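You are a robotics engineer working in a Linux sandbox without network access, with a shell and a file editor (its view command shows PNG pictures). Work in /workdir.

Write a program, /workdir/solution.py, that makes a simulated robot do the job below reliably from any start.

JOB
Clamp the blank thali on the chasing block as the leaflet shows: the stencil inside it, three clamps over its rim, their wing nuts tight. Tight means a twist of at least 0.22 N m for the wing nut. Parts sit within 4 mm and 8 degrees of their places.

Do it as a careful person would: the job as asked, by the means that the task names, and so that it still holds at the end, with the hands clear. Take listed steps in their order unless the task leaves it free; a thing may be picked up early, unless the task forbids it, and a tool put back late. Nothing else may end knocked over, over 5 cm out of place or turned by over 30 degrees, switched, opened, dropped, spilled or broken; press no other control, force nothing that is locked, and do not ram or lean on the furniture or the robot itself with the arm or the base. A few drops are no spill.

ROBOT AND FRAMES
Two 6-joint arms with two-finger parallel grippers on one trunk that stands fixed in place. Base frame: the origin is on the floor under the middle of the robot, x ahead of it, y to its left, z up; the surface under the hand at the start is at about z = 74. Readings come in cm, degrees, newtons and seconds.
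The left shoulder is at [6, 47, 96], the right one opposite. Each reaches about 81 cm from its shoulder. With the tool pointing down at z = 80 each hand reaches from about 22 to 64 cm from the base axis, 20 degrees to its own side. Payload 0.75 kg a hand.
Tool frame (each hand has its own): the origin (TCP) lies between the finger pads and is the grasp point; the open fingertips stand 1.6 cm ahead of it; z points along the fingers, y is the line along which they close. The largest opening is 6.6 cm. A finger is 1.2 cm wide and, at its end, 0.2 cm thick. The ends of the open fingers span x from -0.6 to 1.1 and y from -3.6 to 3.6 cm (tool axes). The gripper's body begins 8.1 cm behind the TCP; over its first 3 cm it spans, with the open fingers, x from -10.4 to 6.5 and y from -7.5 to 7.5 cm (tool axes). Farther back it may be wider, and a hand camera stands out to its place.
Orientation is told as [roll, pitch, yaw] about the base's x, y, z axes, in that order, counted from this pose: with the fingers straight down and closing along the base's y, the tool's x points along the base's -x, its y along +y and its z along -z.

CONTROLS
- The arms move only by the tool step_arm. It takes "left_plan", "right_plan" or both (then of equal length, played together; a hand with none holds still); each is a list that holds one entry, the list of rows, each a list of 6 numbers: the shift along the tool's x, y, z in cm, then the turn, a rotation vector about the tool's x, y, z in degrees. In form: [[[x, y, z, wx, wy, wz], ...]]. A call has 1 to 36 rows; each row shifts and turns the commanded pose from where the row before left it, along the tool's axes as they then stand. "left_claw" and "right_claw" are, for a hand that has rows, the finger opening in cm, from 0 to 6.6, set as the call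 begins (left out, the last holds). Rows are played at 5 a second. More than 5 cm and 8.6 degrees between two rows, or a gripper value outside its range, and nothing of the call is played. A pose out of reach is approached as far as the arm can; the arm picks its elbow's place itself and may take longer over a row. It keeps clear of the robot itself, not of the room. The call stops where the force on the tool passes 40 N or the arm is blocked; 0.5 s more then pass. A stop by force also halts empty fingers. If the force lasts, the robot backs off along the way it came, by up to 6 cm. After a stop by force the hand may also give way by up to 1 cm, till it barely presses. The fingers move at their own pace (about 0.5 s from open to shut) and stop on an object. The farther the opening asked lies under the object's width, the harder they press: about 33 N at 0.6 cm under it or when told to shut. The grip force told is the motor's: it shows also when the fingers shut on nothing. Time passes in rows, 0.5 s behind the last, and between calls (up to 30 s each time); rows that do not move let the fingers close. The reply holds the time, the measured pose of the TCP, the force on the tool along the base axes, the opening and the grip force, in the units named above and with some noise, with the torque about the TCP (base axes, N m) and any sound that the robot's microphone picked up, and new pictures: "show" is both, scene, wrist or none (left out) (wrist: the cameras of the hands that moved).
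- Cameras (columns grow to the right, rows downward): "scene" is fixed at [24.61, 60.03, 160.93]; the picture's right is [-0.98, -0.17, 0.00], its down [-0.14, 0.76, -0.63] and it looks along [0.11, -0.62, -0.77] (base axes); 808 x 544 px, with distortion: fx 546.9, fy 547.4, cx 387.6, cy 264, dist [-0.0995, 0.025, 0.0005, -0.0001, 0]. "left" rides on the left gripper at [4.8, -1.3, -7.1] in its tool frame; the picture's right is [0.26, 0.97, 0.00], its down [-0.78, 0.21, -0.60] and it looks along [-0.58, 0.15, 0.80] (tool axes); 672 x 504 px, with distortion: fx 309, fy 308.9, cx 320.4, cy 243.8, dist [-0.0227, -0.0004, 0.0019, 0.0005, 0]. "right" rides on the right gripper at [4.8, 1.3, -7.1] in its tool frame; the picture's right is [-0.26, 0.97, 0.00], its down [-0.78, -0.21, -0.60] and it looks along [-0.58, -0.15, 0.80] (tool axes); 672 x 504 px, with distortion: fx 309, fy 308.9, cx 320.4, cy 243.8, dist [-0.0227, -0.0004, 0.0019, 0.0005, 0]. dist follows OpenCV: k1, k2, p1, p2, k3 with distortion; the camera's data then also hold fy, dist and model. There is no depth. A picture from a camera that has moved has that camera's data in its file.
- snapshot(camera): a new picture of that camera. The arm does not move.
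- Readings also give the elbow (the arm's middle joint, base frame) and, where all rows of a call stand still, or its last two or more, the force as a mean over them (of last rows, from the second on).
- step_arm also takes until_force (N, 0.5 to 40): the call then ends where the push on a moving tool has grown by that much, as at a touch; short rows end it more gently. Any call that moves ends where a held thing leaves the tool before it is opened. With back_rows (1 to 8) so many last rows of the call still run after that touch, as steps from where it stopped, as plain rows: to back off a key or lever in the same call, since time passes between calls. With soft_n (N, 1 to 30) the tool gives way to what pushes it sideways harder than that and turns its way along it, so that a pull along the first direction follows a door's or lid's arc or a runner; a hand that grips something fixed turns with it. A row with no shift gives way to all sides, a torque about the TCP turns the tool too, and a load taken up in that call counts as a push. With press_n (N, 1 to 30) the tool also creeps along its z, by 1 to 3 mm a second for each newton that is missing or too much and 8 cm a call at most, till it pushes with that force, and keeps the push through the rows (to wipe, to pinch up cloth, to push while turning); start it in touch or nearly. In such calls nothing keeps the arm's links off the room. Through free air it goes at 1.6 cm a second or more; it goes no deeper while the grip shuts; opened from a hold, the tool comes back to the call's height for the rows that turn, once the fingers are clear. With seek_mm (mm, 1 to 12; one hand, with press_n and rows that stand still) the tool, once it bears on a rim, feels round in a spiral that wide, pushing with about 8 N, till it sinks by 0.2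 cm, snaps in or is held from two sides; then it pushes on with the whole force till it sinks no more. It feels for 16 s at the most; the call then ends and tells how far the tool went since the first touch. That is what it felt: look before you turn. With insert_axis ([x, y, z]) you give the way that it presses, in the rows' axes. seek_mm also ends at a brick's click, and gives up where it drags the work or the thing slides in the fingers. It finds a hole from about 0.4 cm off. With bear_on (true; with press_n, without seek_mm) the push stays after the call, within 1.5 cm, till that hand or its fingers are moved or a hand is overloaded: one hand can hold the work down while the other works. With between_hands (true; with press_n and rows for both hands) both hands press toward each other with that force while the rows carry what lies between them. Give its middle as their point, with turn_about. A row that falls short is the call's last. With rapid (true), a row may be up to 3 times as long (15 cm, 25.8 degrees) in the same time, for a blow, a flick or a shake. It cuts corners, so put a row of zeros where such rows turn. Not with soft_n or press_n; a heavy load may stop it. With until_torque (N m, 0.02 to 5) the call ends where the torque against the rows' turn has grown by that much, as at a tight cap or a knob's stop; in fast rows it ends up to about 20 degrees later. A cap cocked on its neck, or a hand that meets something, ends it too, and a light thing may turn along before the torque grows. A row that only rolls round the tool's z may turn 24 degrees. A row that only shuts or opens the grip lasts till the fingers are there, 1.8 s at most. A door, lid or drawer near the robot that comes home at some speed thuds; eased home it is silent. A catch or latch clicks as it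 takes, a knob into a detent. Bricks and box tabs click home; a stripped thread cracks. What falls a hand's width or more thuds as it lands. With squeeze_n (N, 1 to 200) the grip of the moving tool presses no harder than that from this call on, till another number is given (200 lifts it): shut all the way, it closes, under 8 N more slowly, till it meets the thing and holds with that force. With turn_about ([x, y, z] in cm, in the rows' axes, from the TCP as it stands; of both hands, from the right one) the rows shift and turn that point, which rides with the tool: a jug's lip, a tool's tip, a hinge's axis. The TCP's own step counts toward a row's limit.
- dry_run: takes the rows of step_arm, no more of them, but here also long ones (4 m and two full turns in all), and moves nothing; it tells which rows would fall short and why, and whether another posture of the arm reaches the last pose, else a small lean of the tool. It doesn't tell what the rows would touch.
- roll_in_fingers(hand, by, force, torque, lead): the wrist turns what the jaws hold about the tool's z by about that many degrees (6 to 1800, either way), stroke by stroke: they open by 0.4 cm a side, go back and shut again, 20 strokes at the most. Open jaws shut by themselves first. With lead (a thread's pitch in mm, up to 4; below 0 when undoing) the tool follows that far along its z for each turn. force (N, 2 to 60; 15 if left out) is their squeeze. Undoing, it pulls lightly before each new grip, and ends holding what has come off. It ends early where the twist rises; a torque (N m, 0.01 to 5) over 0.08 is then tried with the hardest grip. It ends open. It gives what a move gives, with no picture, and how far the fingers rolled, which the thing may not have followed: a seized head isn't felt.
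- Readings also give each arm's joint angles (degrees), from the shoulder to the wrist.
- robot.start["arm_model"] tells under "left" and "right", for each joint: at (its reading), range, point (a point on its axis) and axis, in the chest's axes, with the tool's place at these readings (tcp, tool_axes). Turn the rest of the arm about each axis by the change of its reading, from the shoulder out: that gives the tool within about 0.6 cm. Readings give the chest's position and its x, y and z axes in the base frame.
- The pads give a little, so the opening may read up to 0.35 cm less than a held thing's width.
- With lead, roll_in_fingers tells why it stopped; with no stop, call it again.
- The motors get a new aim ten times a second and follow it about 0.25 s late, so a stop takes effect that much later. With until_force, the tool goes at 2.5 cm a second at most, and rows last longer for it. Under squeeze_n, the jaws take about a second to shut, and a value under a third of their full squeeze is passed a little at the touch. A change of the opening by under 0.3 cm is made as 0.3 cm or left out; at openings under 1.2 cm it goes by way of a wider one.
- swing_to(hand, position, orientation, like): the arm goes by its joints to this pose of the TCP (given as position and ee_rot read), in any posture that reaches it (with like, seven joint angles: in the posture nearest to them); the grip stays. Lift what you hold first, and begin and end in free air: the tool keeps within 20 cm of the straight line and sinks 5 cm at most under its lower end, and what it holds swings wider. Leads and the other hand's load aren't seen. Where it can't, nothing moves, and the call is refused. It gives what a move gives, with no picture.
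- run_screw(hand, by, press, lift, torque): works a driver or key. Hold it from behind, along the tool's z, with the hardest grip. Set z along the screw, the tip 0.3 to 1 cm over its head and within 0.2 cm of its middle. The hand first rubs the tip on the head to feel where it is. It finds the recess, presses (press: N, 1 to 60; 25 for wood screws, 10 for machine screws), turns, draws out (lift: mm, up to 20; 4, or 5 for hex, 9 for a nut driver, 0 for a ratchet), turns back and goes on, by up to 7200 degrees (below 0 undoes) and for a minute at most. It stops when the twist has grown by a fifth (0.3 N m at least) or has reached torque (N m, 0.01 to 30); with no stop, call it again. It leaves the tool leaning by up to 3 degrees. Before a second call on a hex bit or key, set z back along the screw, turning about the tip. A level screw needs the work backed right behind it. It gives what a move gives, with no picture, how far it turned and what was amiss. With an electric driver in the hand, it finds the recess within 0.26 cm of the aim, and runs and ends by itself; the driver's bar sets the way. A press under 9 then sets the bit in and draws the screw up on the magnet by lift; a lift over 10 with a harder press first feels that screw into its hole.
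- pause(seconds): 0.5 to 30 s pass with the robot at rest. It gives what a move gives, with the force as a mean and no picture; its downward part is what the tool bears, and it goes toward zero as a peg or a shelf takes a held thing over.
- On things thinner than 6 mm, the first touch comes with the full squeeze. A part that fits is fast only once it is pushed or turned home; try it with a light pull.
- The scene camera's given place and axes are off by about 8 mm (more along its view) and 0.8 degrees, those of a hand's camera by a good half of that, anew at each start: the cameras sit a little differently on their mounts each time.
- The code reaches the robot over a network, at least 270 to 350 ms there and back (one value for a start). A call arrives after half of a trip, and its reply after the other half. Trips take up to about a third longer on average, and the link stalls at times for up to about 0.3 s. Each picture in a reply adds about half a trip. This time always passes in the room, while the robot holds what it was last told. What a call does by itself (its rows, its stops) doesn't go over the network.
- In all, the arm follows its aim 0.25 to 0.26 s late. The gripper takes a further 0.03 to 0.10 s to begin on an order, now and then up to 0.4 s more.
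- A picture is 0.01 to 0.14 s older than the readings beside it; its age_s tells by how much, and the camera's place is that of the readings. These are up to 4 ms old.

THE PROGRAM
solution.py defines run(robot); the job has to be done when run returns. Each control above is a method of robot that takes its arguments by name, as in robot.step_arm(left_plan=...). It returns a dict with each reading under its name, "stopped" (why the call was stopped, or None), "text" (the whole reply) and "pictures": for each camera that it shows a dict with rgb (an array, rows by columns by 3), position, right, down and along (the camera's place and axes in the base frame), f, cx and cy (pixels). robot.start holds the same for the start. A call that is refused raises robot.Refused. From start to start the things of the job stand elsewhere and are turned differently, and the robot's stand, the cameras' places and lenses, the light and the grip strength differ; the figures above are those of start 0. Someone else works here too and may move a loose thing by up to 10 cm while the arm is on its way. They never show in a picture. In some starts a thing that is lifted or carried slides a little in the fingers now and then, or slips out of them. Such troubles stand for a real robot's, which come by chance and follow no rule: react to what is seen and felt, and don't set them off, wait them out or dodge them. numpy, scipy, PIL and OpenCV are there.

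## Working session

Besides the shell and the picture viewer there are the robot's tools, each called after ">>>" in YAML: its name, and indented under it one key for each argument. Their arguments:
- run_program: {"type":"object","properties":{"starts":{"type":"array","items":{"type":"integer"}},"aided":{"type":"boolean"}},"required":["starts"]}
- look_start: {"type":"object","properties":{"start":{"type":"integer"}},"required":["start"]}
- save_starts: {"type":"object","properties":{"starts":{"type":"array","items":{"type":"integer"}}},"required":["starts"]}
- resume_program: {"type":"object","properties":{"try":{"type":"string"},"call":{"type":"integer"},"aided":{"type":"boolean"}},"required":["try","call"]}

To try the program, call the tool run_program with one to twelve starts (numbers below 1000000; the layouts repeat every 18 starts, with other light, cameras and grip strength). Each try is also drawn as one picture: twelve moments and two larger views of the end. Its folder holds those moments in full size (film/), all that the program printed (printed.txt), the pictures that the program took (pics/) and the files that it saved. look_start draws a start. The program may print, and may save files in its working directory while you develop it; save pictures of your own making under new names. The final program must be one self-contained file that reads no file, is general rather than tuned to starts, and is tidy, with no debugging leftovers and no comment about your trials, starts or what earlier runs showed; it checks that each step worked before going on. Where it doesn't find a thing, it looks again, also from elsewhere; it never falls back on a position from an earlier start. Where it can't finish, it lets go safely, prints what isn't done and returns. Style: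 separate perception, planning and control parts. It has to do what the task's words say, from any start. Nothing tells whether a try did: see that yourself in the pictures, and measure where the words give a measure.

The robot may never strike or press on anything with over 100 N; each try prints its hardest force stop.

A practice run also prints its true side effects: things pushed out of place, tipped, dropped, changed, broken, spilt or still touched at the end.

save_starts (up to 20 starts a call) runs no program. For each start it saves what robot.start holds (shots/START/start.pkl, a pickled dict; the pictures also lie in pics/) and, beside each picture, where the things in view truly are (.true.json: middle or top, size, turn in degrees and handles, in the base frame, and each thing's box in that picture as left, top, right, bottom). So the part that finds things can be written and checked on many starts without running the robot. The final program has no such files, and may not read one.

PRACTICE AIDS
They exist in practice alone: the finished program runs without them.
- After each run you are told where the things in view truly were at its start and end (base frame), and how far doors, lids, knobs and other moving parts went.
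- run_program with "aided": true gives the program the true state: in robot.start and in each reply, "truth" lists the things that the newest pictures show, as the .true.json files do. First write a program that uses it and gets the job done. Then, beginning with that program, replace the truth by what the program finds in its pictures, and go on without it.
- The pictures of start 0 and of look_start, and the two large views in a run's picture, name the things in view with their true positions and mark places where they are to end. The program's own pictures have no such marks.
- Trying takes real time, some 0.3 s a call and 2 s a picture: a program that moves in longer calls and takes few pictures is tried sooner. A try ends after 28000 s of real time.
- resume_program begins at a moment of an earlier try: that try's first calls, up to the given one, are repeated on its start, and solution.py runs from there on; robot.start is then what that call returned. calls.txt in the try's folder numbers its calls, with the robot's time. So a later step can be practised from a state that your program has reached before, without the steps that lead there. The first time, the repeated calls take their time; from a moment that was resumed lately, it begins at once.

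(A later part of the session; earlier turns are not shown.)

```bash
cd /workdir && cat src/i_job.py
```

```text
# ======================================================================================
# The job
# ======================================================================================

SURVEY = ((30, 38), (50, 38), (50, 20), (30, 20), (28, 2), (46, 2))
PARKING = {side: shift(29, np.sign(place[1]) * 41, 102) @ DOWN for side, place in SHOULDER.items()}
STEPS, PATIENCE = 70, 12
HOVER, TIGHT = .8, .6
WIGGLES = (0, 0, 4, -4, 8, -8, 0)


def note(*words):
    pass


class Eyes:
    """Moves the hands about in free air, and keeps the scene up to date with their cameras."""

    def __init__(self, rig):
        self.rig, self.arms, self.calibration = rig, list(rig.arms.values()), rig.calibration
        self.scene = Scene(rig.calibration)

    def travel(self, arm, goal, alone=True, **options):
        """Go to a pose by a free route; alone means that the other hand is parked first."""
        other = self.arms[arm is self.arms[0]]
        if alone:
            self.park(other)
        balls = hand_balls(arm.side, OPEN)
        if arm.load:
            points = apply(arm.load.pose, arm.load.kind.shape.vertices[::2])
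            balls = np.r_[balls, np.c_[points, np.full(len(points), .3)]]
        path = route(arm.side, arm.joints, inverse(arm.side, goal), self.scene.hazards() + [(HAND, other.tool)], balls)
        stop = self.rig.follow({arm: paced(arm.side, path, 2.2 if arm.load else 3.5)}, **options)
        if stop:
            raise Trouble(f'stopped on the way: {stop}')

    def park(self, arm):
        if norm(spot(arm.tool) - spot(PARKING[arm.side])) > 4:
            self.travel(arm, PARKING[arm.side], alone=False)

    def look(self, arm, target, distance, slant=0., earlier=()):
        eyes = [spot(view.pose) for view in earlier]
        goal = viewpoint(arm, self.scene.hazards(), np.array(target, float), distance, slant, eyes)
        self.travel(arm, goal, claws=None if arm.load else {arm: OPEN}, look=True)
        return self.rig.view(arm)

    def survey(self, arm):
        return (self.look(arm, (x, y * arm.outward, TABLE_HEIGHT + 1), 32) for x, y in SURVEY)

    def nearest_arm(self, place):
        return min(self.arms, key=lambda arm: norm(place - SHOULDER[arm.side]) + .3 * norm(place - spot(arm.tool)))

    def calibrate(self):
        """Learn the cameras' mounts and the joints' errors, and find the block and the board."""
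        shots = []
        for arm in self.arms:
            self.park(arm)
        for arm in self.arms[::-1]:
            pictures = [self.rig.robot.start['pictures'][arm.side]]
            for _ in self.survey(arm):
                pictures.append(arm.picture)
                shots.append((arm, arm.picture, arm.readings, arm.gap))
            self.calibration.mount[arm.side] = camera_mount(pictures, self.calibration.mount[arm.side])
            arm.cast = colour_cast([View(picture, None) for picture in pictures[1:]])
            if self.scene.home is None:
                self.scene.home = self.discover_block(arm)
            views, qualities = [], []
            for distance, slant in ((34, 10), (28, 30), (24, 30), (28, 40), (24, 30)):
                views.append(self.look(arm, spot(self.scene.block, (0, 0, 4)), distance, slant, views))
                shots.append((arm, arm.picture, arm.readings, arm.gap))
                qualities.append(self.sight_block(arm, views[-1], search=len(views) < 3).quality)
            if np.median(qualities) < .5:
                self.scene.home = None
                raise Trouble(f'the {arm.side} camera does not make out the block')
        views = [arm.view_of(*shot) for arm, *shot in shots]
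        self.scene.board, self.scene.home = find_board(views, self.scene.block).pose, self.scene.block
        return views

    def discover_block(self, arm):
        """Search the middle of the table for the block, from one place after another."""
        for x, y in ((46, -2), (36, -12), (56, -8), (46, 12)):
            place = (x, y, TABLE_HEIGHT + BOARD_HEIGHT)
            found = block_in(self.look(arm, place, 32), shift(*place), 22)
            if found.quality > .6:
                self.calibration.block_moved(found.pose, 10, 30)
                return found.pose
        raise Trouble('the block is not to be seen')

    def sight_block(self, arm, view, search=False):
        """The block's pose as this view shows it. The sighting also refines the calibration."""
        block, hiding = self.scene.block, arm.carried
        found = work_in(view, self.scene, block, hiding)
        if search and found.quality < .72:
            pose = block_in(view, block, 12).pose
            pose = pose @ rot('z', -120 * round(yaw(inv(block) @ pose) / 120))
            found = best([found, work_in(view, self.scene, pose, hiding)])
        note('block', found.quality, found.count, untwist(inv(block) @ found.pose))
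        if found.quality > .5 and found.count > 40:
            self.calibration.update(arm.side, arm.readings, inv(view.pose) @ found.pose, found.information)
        return found

    def find_block(self, arm):
        """Look at the block from one side after another, till it is made out."""
        views = []
        for _ in range(4):
            views.append(self.look(arm, spot(self.scene.block, (0, 0, 4)), 26, 25, views))
            if self.sight_block(arm, views[-1], search=True).quality > .6:
                return
        raise Trouble('the block is not where it was')

    def inspect(self, kind, place):
        """Look closely at a place; a part of this kind that lies there joins the loose ones."""
        arm, views = self.nearest_arm(place), []
        for slant in (0, 35, 35, 25, 45, 15):
            views.append(self.look(arm, place, 16 if kind.small else 24, slant, views))
            if len(views) >= 3:
                found = (small_part_in if kind.small else disc_in)(views, kind, place, self.scene.solids())
                note('inspect', kind.name, place, found.quality, spot(found.pose), tilt(found.pose))
                if not .3 < found.quality < .58:
                    break
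        if found.quality > .48:
            self.scene.enter(kind, grounded(kind.shape, found.pose, self.scene.solids()), self.scene.block)

    def take_stock(self, views):
        """Inspect the places where these views hint at parts that are still missing."""
        for kind in KINDS:
            for place in self.scene.candidates(views, kind)[:self.scene.missing(kind) + 3]:
                known = any(p.kind is kind and norm((p.middle - place)[:2]) < 2.6 for p in self.scene.loose)
                if self.scene.missing(kind) and not known:
                    self.inspect(kind, place)

    def restock(self, kind):
        """Survey the table again, with one hand and then the other, while a part of this kind is missing."""
        views = []
        for arm in self.arms[::1 if kind in (THALIS, NUTS) else -1]:
            if self.scene.missing(kind):
                views += self.survey(arm)
                self.take_stock(views)


class Job:
    """The leaflet's steps, each checked, with recovery from whatever goes wrong on the way."""

    def __init__(self, robot):
        self.rig = Rig(robot)
        self.eyes = Eyes(self.rig)
        self.arms, self.scene = self.eyes.arms, self.eyes.scene
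        self.failures, self.rests, self.setbacks, self.last_trouble = [], 0, 0, None

    def work(self):
        """Take the steps in their order; after trouble, get clear and go on from the state that is found."""
        shaken = False
        for _ in range(STEPS):
            try:
                if shaken:
                    self.recover()
                shaken = False
                if not self.step():
                    return
            except SETBACKS as trouble:
                note('TROUBLE', repr(trouble))
                shaken, self.setbacks, self.last_trouble = True, self.setbacks + 1, trouble
                self.get_clear()
                if self.setbacks == PATIENCE:
                    return

    def finish(self):
        """Set down whatever is still held, and take both hands away."""
        for arm in self.arms:
            with suppress(*SETBACKS):
                if arm.load:
                    self.put_down(arm, arm.load.origin)
        with suppress(*SETBACKS):
            if self.scene.astray:
                self.move_block(self.scene.home)
        self.get_clear()
        for arm in self.arms:
            with suppress(*SETBACKS):
                self.eyes.park(arm)

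    def undone(self):
        scene = self.scene
        left = [f'{len(scene.free_studs(kind))} {kind.name} not in place' for kind in KINDS if scene.free_studs(kind)]
        left += ['1 wing nut not tight' for nut in scene.on_block(NUTS) if not nut.tight]
        return left + ['the block not back in its place'] * bool(scene.astray)

    def step(self):
        """Do the next thing that is due; tell whether there was one."""
        scene = self.scene
        slack = [nut for nut in scene.on_block(NUTS) if not nut.tight]
        due = [kind for kind in KINDS if scene.free_studs(kind)]
        if scene.board is None:
            self.eyes.take_stock(self.eyes.calibrate())
        elif slack:
            self.tighten(slack[0])
        elif due:
            self.advance(due[0])
        else:
            return False
        return True

    def get_clear(self):
        """Lift the hands off the work; an empty one opens first."""
        for arm in self.arms:
            with suppress(*SETBACKS):
                if arm.load and arm.gap < .08:
                    arm.load = None
                if not arm.load:
                    self.rig.hold([arm], 3, claws={arm: arm.gap + 1.3})
                rise = np.clip(self.scene.block[2, 3] + 15 - spot(arm.tool)[2], 0, STANDOFF)
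                if rise > 0:
                    self.rig.line(arm, withdrawn(arm.tool, rise))

    def recover(self):
        """Put back what a hand still holds, and see where the block is now."""
        for arm in self.arms:
            if arm.load:
                self.put_down(arm, arm.load.origin)
        if self.scene.board is not None:
            self.eyes.find_block(self.eyes.nearest_arm(spot(self.scene.block)))

    # ---- moving the block ----

    def move_block(self, stance):
        """Bring the block to a stance; tell whether it had to be moved."""
        for strokes in range(6):
            left = untwist(inv(self.scene.block) @ stance)
            if abs(left[5]) < 5 + strokes and norm(left[:2]) < 1 + .3 * strokes:
                return strokes > 0
            self.stroke(stance)
        raise Trouble('the block does not move')

    def stroke(self, stance):
        """Hold two studs and carry the block toward a stance, as far as the arms get in one go."""
        start = self.scene.block
        goal, holds = plan_stroke(self.arms, self.scene, stance, self.failures)
        self.failures += holds
        note('STROKE', untwist(inv(start) @ goal), untwist(inv(start) @ stance), [lean_of(h).round() for h in holds])
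        for arm, hold in zip(self.arms, holds):
            self.eyes.travel(arm, withdrawn(start @ hold, STANDOFF), alone=arm is self.arms[0],
                             claws={arm: HANDLE_GAP}, look=True)
            self.eyes.sight_block(arm, self.rig.view(arm))
            self.descend(arm, self.scene.block @ hold, 2.)
            note('handle', spot(arm.tool) - spot(self.scene.block @ hold))
        self.rig.hold(self.arms, 6, claws=dict.fromkeys(self.arms, 0))
        note('gaps', [arm.gap for arm in self.arms])
        start = block = aimed = self.scene.block
        holds = [inv(start) @ arm.tool for arm in self.arms]
        for _ in range(3 if min(arm.gap for arm in self.arms) > .4 else 0):
            way = untwist(inv(block) @ goal) * (1, 1, 0, 0, 0, 1)
            rows = max(abs(way[5]) / 3, norm(way[:2]) / .6)
            if rows < 1:
                break
            way *= 1 if block is start else min(1, 4 / rows)
            blocks = aimed @ twist(np.linspace(0, 1, int(rows) + 3)[1:, None] * way)
            paths = {arm: inverse(arm.side, blocks @ hold) for arm, hold in zip(self.arms, holds)}
            stop = self.rig.follow(paths, free=False)
            aimed, block = blocks[-1], held_block(start, holds, [arm.tool for arm in self.arms])
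            note('turned', stop, untwist(inv(goal) @ block), *[self.rig.robot.last[a.side + '_ft_force'] for a in self.arms])
            if stop:
                break
        self.rig.relax(self.arms)
        self.rig.hold(self.arms, 3, claws=dict.fromkeys(self.arms, HANDLE_GAP))
        self.rig.follow({arm: straight(arm.side, arm.tool, withdrawn(arm.tool, STANDOFF), 5) for arm in self.arms})
        self.rig.calibration.block_moved(block, 1, 5)
        self.eyes.find_block(self.arms[1])
        if abs(yaw(inv(goal) @ self.scene.block)) < 8:
            del self.failures[-2:]
        for part in self.scene.loose:
            if norm((part.middle - spot(start))[:2]) < BLOCK_RADIUS:
                part.pose = self.scene.block @ inv(start) @ part.pose
        note('stroke', untwist(inv(goal) @ self.scene.block), untwist(inv(self.scene.home) @ self.scene.block))

    def descend(self, arm, tool, free):
        """Come down on a pose from above, correcting the way while still so far off."""
        self.rig.line(arm, withdrawn(tool, free), 1.2)
        self.rig.settle(arm, withdrawn(tool, free), .15, .3, 3)
        self.rig.line(arm, tool, .6, free=False)
        self.rig.nudge(arm, tool)

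    # ---- moving a part ----

    def advance(self, kind):
        """One try at getting a further part of this kind onto its seat."""
        self.eyes.restock(kind)
        plan = plan_transfer(self.arms, kind, self.scene, self.failures, 2 * self.rests)
        if plan.arm is None:
            self.scene.loose = [part for part in self.scene.loose if part.kind is not kind]
            raise Trouble(f'no {kind.name} within reach')
        note('PLAN', kind.name, plan.arm.side, plan.cost, 'seated', plan.seated, 'move', untwist(inv(self.scene.block) @ plan.stance)[[0, 1, 5]], 'at', plan.part.middle, tilt(plan.part.pose), 'width', plan.grasp.widths, 'shown', plan.grasp.shown, 'leans', lean_of(plan.part.pose @ inv(plan.grasp.grips)), lean_of(plan.target @ inv(plan.grasp.grips)))
        if self.move_block(plan.stance):
            return
        self.pick(plan.arm, plan.part, plan.grasp)
        if plan.seated:
            self.mount(plan.arm, plan.stud)
        else:
            self.lay_down(plan.arm)
            self.failures.pop()

    def pick(self, arm, part, grasp):
        """Check from above that the part still lies there, grip it, lift it and check the grip."""
        kind, tool = part.kind, part.pose @ inv(grasp.grips)
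        self.failures.append(inv(grasp.grips))
        self.eyes.travel(arm, withdrawn(tool, STANDOFF), claws={arm: grasp.openings}, look=True)
        self.scene.loose.remove(part)
        seen = lying_part_in(self.rig.view(arm), part, self.scene.solids())
        change = spot(seen.pose @ inv(part.pose) @ tool) - spot(tool)
        note('pre', seen.quality, seen.count, change)
        if seen.quality < .4 or norm(change) > 1.2:
            raise Trouble(f'the {kind.name} is no longer there')
        tool = shift(*change) @ tool
        self.descend(arm, shift(z=-.2) @ tool, 1.7)
        miss = spot(inv(arm.tool) @ tool)
        note('down', spot(arm.tool) - spot(tool))
        self.rig.hold([arm], 4, claws={arm: 0})
        note('gap', arm.gap, grasp.widths)
        load = Load(kind, shift(miss[0], 0, miss[2]) @ grasp.grips, grasp.widths, grasp.openings, grasp.shown, arm.tool)
        if not load.fills(arm.gap):
            self.rig.hold([arm], 3, claws={arm: grasp.openings})
            raise Trouble(f'the fingers miss the {kind.name}')
        arm.load = load
        self.rig.line(arm, shift(z=STANDOFF + 1) @ arm.tool, 1.2, look=True)
        self.check_grip(arm)

    def check_grip(self, arm):
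        """Feel that the part is still there and, if it shows, measure how it lies in the fingers."""
        load = arm.load
        if not load.fills(arm.gap):
            raise Trouble(f'the {load.kind.name} has slipped')
        if load.shown > .3:
            seen = held_part_in(self.rig.view(arm), load.kind, arm.tool, load.pose)
            note('grip', seen.quality, seen.count, arm.gap, untwist(inv(arm.tool @ PADS) @ seen.pose @ inv(load.pose) @ PADS))
            if seen.quality < .4:
                raise Trouble(f'the {load.kind.name} is not well in the fingers')
            load.pose = inv(arm.tool) @ seen.pose

    def carry(self, arm, pose):
        self.eyes.travel(arm, pose @ inv(arm.load.pose), look=True)

    def aim(self, arm, seat):
        """From one picture: the tool's pose that puts the part on its seat, and how far off the part is now."""
        load = arm.load
        self.check_grip(arm)
        self.eyes.sight_block(arm, self.rig.view(arm))
        block = work_in(self.rig.view(arm), self.scene, self.scene.block, arm.carried,
                        ((.15, .15, .08), (.2, .2, 1)), self.scene.block @ seat)
        if block.quality < .33 and block.count > 40:
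            raise Trouble('the block is not where it was')
        held, seat = arm.tool @ load.pose, (block.pose if block.quality > .45 else self.scene.block) @ seat
        if load.kind in (THALIS, NUTS):
            seat = seat @ rot('z', yaw(inv(seat) @ held))
        note('aim', block.quality, block.count, spot(inv(self.scene.block) @ block.pose), untwist(inv(seat) @ held))
        return seat @ inv(load.pose), untwist(inv(seat) @ held)

    def mount(self, arm, stud):
        """Bring the load over its seat, line it up by sight, lower it, let go and check it."""
        load, kind = arm.load, arm.load.kind
        plan = plan_mount(arm, Part(kind, arm.tool @ load.pose), Grasps.of(load), self.scene,
                          [stud], self.scene.block[None], np.zeros(1))
        note('mount', plan.cost, plan.stud)
        if plan.cost > 9 + 2 * self.rests:
            return self.lay_down(arm)
        self.carry(arm, self.scene.block @ shift(z=kind.entry) @ plan.target)
        goal, off = self.aim(arm, plan.target)
        for attempt in range(6):
            self.rig.line(arm, shift(z=kind.contact + HOVER + .4) @ goal, .8)
            for _ in range(3):
                self.rig.settle(arm, shift(z=kind.contact + HOVER) @ goal, .12, .25, 4)
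                goal, off = self.aim(arm, plan.target)
                if norm(off[:2]) < .2 and norm(off[3:]) < 2.5:
                    break
            if self.lower(arm, goal) < (kind.drop if attempt > 1 else .4) or not kind.small:
                break
            goal, off = self.aim(arm, plan.target)
        else:
            raise Trouble(f'the {kind.name} does not go onto its seat')
        turn = yaw(inv(self.scene.block @ plan.target) @ arm.tool @ load.pose) if kind is NUTS else 0
        self.release(arm)
        self.check_seat(arm, kind, plan.target @ rot('z', turn))

    def lower(self, arm, goal):
        """Go down in short steps, making up for the arm's drift; where a small part does not follow,
        wiggle it and feel sideways. Tell how high it stays."""
        load, small = arm.load, arm.load.kind.small
        seat = spot(goal @ load.pose)
        height, stalls, bias = spot(arm.tool @ load.pose)[2] - seat[2], 0, np.zeros(3)
        while height > .15 and stalls < (len(WIGGLES) if small else 3) and load.fills(arm.gap):
            aside = spot(rot('z', 137 * stalls), (.08 * max(stalls - 2, 0) ** .5, 0, 0))
            step = (.3 if height > load.kind.contact else .45) + .1 * min(stalls, 4)
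            place = aside + bias + max(height - step, -.1) * UP
            self.rig.line(arm, shift(*place) @ turn_about(seat, UP, small * WIGGLES[stalls]) @ goal, .3, free=False)
            miss = spot(arm.tool @ load.pose) - seat
            note('lower', stalls, miss, bias[:2], arm.gap)
            if miss[2] > load.kind.contact - .2 or not small:
                bias = np.clip(bias + .7 * (aside - miss) * (1, 1, 0), -.35, .35)
            height, stalls = min(height, miss[2]), 0 if miss[2] < height - .1 else stalls + 1
        return height

    def release(self, arm):
        self.rig.hold([arm], 3, claws={arm: arm.load.opening})
        arm.load = None
        self.rig.line(arm, withdrawn(arm.tool, STANDOFF + 1), 1.2)

    def lay_down(self, arm):
        """Lay the load on the felt, in a pose from which it is easier to seat."""
        load = arm.load
        plan = plan_rest(arm, Part(load.kind, arm.tool @ load.pose), Grasps.of(load), self.scene)
        self.rests += 1
        note('REST', plan.cost)
        if plan.grasp is None:
            return self.put_down(arm, load.origin)
        pose = self.scene.block @ plan.target
        self.carry(arm, shift(z=STANDOFF) @ pose)
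        self.check_grip(arm)
        self.put_down(arm, pose @ inv(load.pose))

    def put_down(self, arm, tool):
        """Set the load down with the tool at about this pose, and see how it has come to lie."""
        kind = arm.load.kind
        if norm(spot(arm.tool) - spot(tool)) > STANDOFF + 2:
            self.eyes.travel(arm, shift(z=STANDOFF) @ tool)
        self.rig.line(arm, tool, .8, free=False)
        place = spot(arm.tool @ arm.load.pose, kind.shape.middle)
        self.release(arm)
        self.eyes.inspect(kind, place)

    def check_seat(self, arm, kind, seat):
        """Look at a part that was let go on its seat; it counts as mounted only if it sits right."""
        views, others = [], self.scene.work()
        for slant in (25, 40):
            place = spot(self.scene.block @ seat, kind.shape.middle)
            views.append(self.eyes.look(arm, place, 17 if kind.small else 25, slant, views))
        block = self.scene.block
        block = fit(views, together(others), block, (10, 6, 4, 3), (.4, .5), [(kind.shape, block @ seat)]).pose
        block = fit(views, BLOCK, block, (4, 3, 2), (.2, .5), others[1:] + [(kind.shape, block @ seat)]).pose
        turns = span(80, 20) if kind is NUTS else (-8, 0, 8)
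        seen = best(fit(views, kind.shape, block @ seat @ rot('z', turn), (10, 6, 4, 3, 2), (.4, 8), others)
                    for turn in turns)
        note('SEAT', kind.name, seen.quality, untwist(inv(block @ seat) @ seen.pose))
        if seen.quality < .45 or not self.scene.enter(kind, seen.pose, block):
            raise Trouble(f'the {kind.name} does not sit on its seat')
        self.failures, self.rests, self.setbacks = [], 0, 0

    # ---- tightening ----

    def tighten(self, nut):
        """Straddle the wings with the fingers and turn the nut by half turns; when it gets stiff, wring it."""
        arm, stance, attitude = plan_fork(self.arms, self.scene, nut)
        note('FORK', arm.side, untwist(inv(self.scene.block) @ stance)[[0, 1, 5]], lean_of(attitude))
        if self.move_block(stance):
            return
        self.eyes.travel(arm, shift(z=STANDOFF) @ self.fork_pose(arm, nut, attitude), claws={arm: FORK_GAP}, look=True)
        self.eyes.sight_block(arm, self.rig.view(arm))
        stiff = False
        for k in range(40):
            tool = self.fork_pose(arm, nut, attitude)
            self.rig.settle(arm, rolled_to(arm, shift(z=FORK_LIFT) @ tool, arm.joints[5]), .5, .4, 3)
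            self.wind_to(arm, tool, look=True)
            off = self.sight_nut(arm, nut)
            if off is None:
                self.scene.mounted.remove(nut)
                self.eyes.find_block(arm)
                return self.check_seat(arm, NUTS, nut.pose)
            tool = self.fork_pose(arm, nut, attitude)
            if abs(inverse(arm.side, tool)[5] - arm.joints[5]) > 5:
                self.wind_to(arm, tool)
            self.rig.settle(arm, shift(z=FORK_LIFT - .4) @ tool, .3, .7, 3)
            self.rig.line(arm, tool, .7, free=False)
            astride = spot(arm.tool)[2] < spot(tool)[2] + .7
            note('astride' if astride else 'blocked', spot(arm.tool) - spot(tool))
            if astride and k and nut.down and (stiff or abs(off) > 45):
                nut.tight, stiff = self.wring(arm, nut, tool), False
            elif astride:
                self.rig.nudge(arm, tool)
                stiff = self.spin(arm, nut)
            if nut.tight:
                self.rig.line(arm, shift(z=STANDOFF) @ arm.tool)
                return
        raise Trouble('the nut does not get tight')

    def fork_pose(self, arm, nut, attitude):
        """The tool's pose for the start of a stroke: square to the wings, with the wrist wound back."""
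        pose = self.scene.block @ nut.pose
        tool = square_to(fork_tools(pose, attitude), pose[:3, 0])
        return rolled_to(arm, tool, wrap(inverse(arm.side, tool)[5] + 60, 180) - 60)

    def wind_to(self, arm, tool, **options):
        self.rig.roll(arm, inverse(arm.side, tool)[5] - arm.joints[5], 22, **options)

    def sight_nut(self, arm, nut):
        """Renew a mounted nut's pose; tell how far it is turned from the last one, or None if it does not show."""
        block = self.scene.block
        seen = nut_in(self.rig.view(arm), block @ nut.pose, self.scene.work(nut))
        pose, off = inv(block) @ seen.pose, wrap(yaw(inv(block @ nut.pose) @ seen.pose), 180)
        note('nut', seen.quality, off, spot(inv(STUDS[nut.stud]) @ pose), tilt(pose))
        if seen.quality < .4 or tilt(pose) > 12 or norm((spot(pose) - spot(STUDS[nut.stud]))[:2]) > .8:
            return None
        nut.pose = shift(*spot(pose)) @ rot('z', yaw(pose))
        return off

    def spin(self, arm, nut):
        """Push the wings round with the open fingers; tell whether the nut resisted."""
        start = arm.joints[5]
        stop = self.rig.roll(arm, FORK_END - start, 7 if nut.down else 12, until_torque=.25)
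        note('fork', spot(arm.tool) - spot(self.scene.block @ nut.pose), start, arm.joints[5], arm.twisting, str(stop)[:20])
        nut.pose = nut.pose @ rot('z', min(start + FORK_PLAY - arm.joints[5], 0))
        self.rig.roll(arm, max(start - arm.joints[5], -35), 15)
        return bool(stop)

    def wring(self, arm, nut, tool):
        """Pinch the nut's body, next to the wings, and twist it about the stud; tell whether it got tight."""
        self.rig.line(arm, shift(z=-.55) @ tool @ rot('z', 20), free=False)
        self.rig.hold([arm], 3, claws={arm: 0})
        self.rig.relax([arm])
        axis, start, turned = shift(*spot(self.scene.block @ nut.pose)), forward(arm.side, arm.aim + arm.offsets), 0
        while 1.4 < arm.gap < 2.4 and arm.twisting < TIGHT and turned < 80:
            turned += 4 if arm.twisting < .25 else 2
            tool = axis @ rot('z', -turned) @ inv(axis) @ start
            aims = inverse(arm.side, np.array([tool, tool])) - arm.offsets
            if np.isinf(strain(arm, tool)) or self.rig.command({arm: aims}):
                break
            note('wring', turned, arm.joints[5], arm.gap, arm.twisting)
        tight = arm.twisting >= TIGHT and arm.gap > 1.4
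        self.rig.relax([arm])
        self.rig.hold([arm], 2, claws={arm: FORK_GAP})
        return tight


def run(robot):
    """Do the job, leave the hands clear, and say how it went."""
    job = Job(robot)
    job.work()
    job.finish()
    undone = job.undone()
    if undone:
        print(f'Not done: {"; ".join(undone)}. Last trouble: {job.last_trouble}.')
    else:
        print('The thali is clamped, with the stencil inside and all three wing nuts tight.')
```

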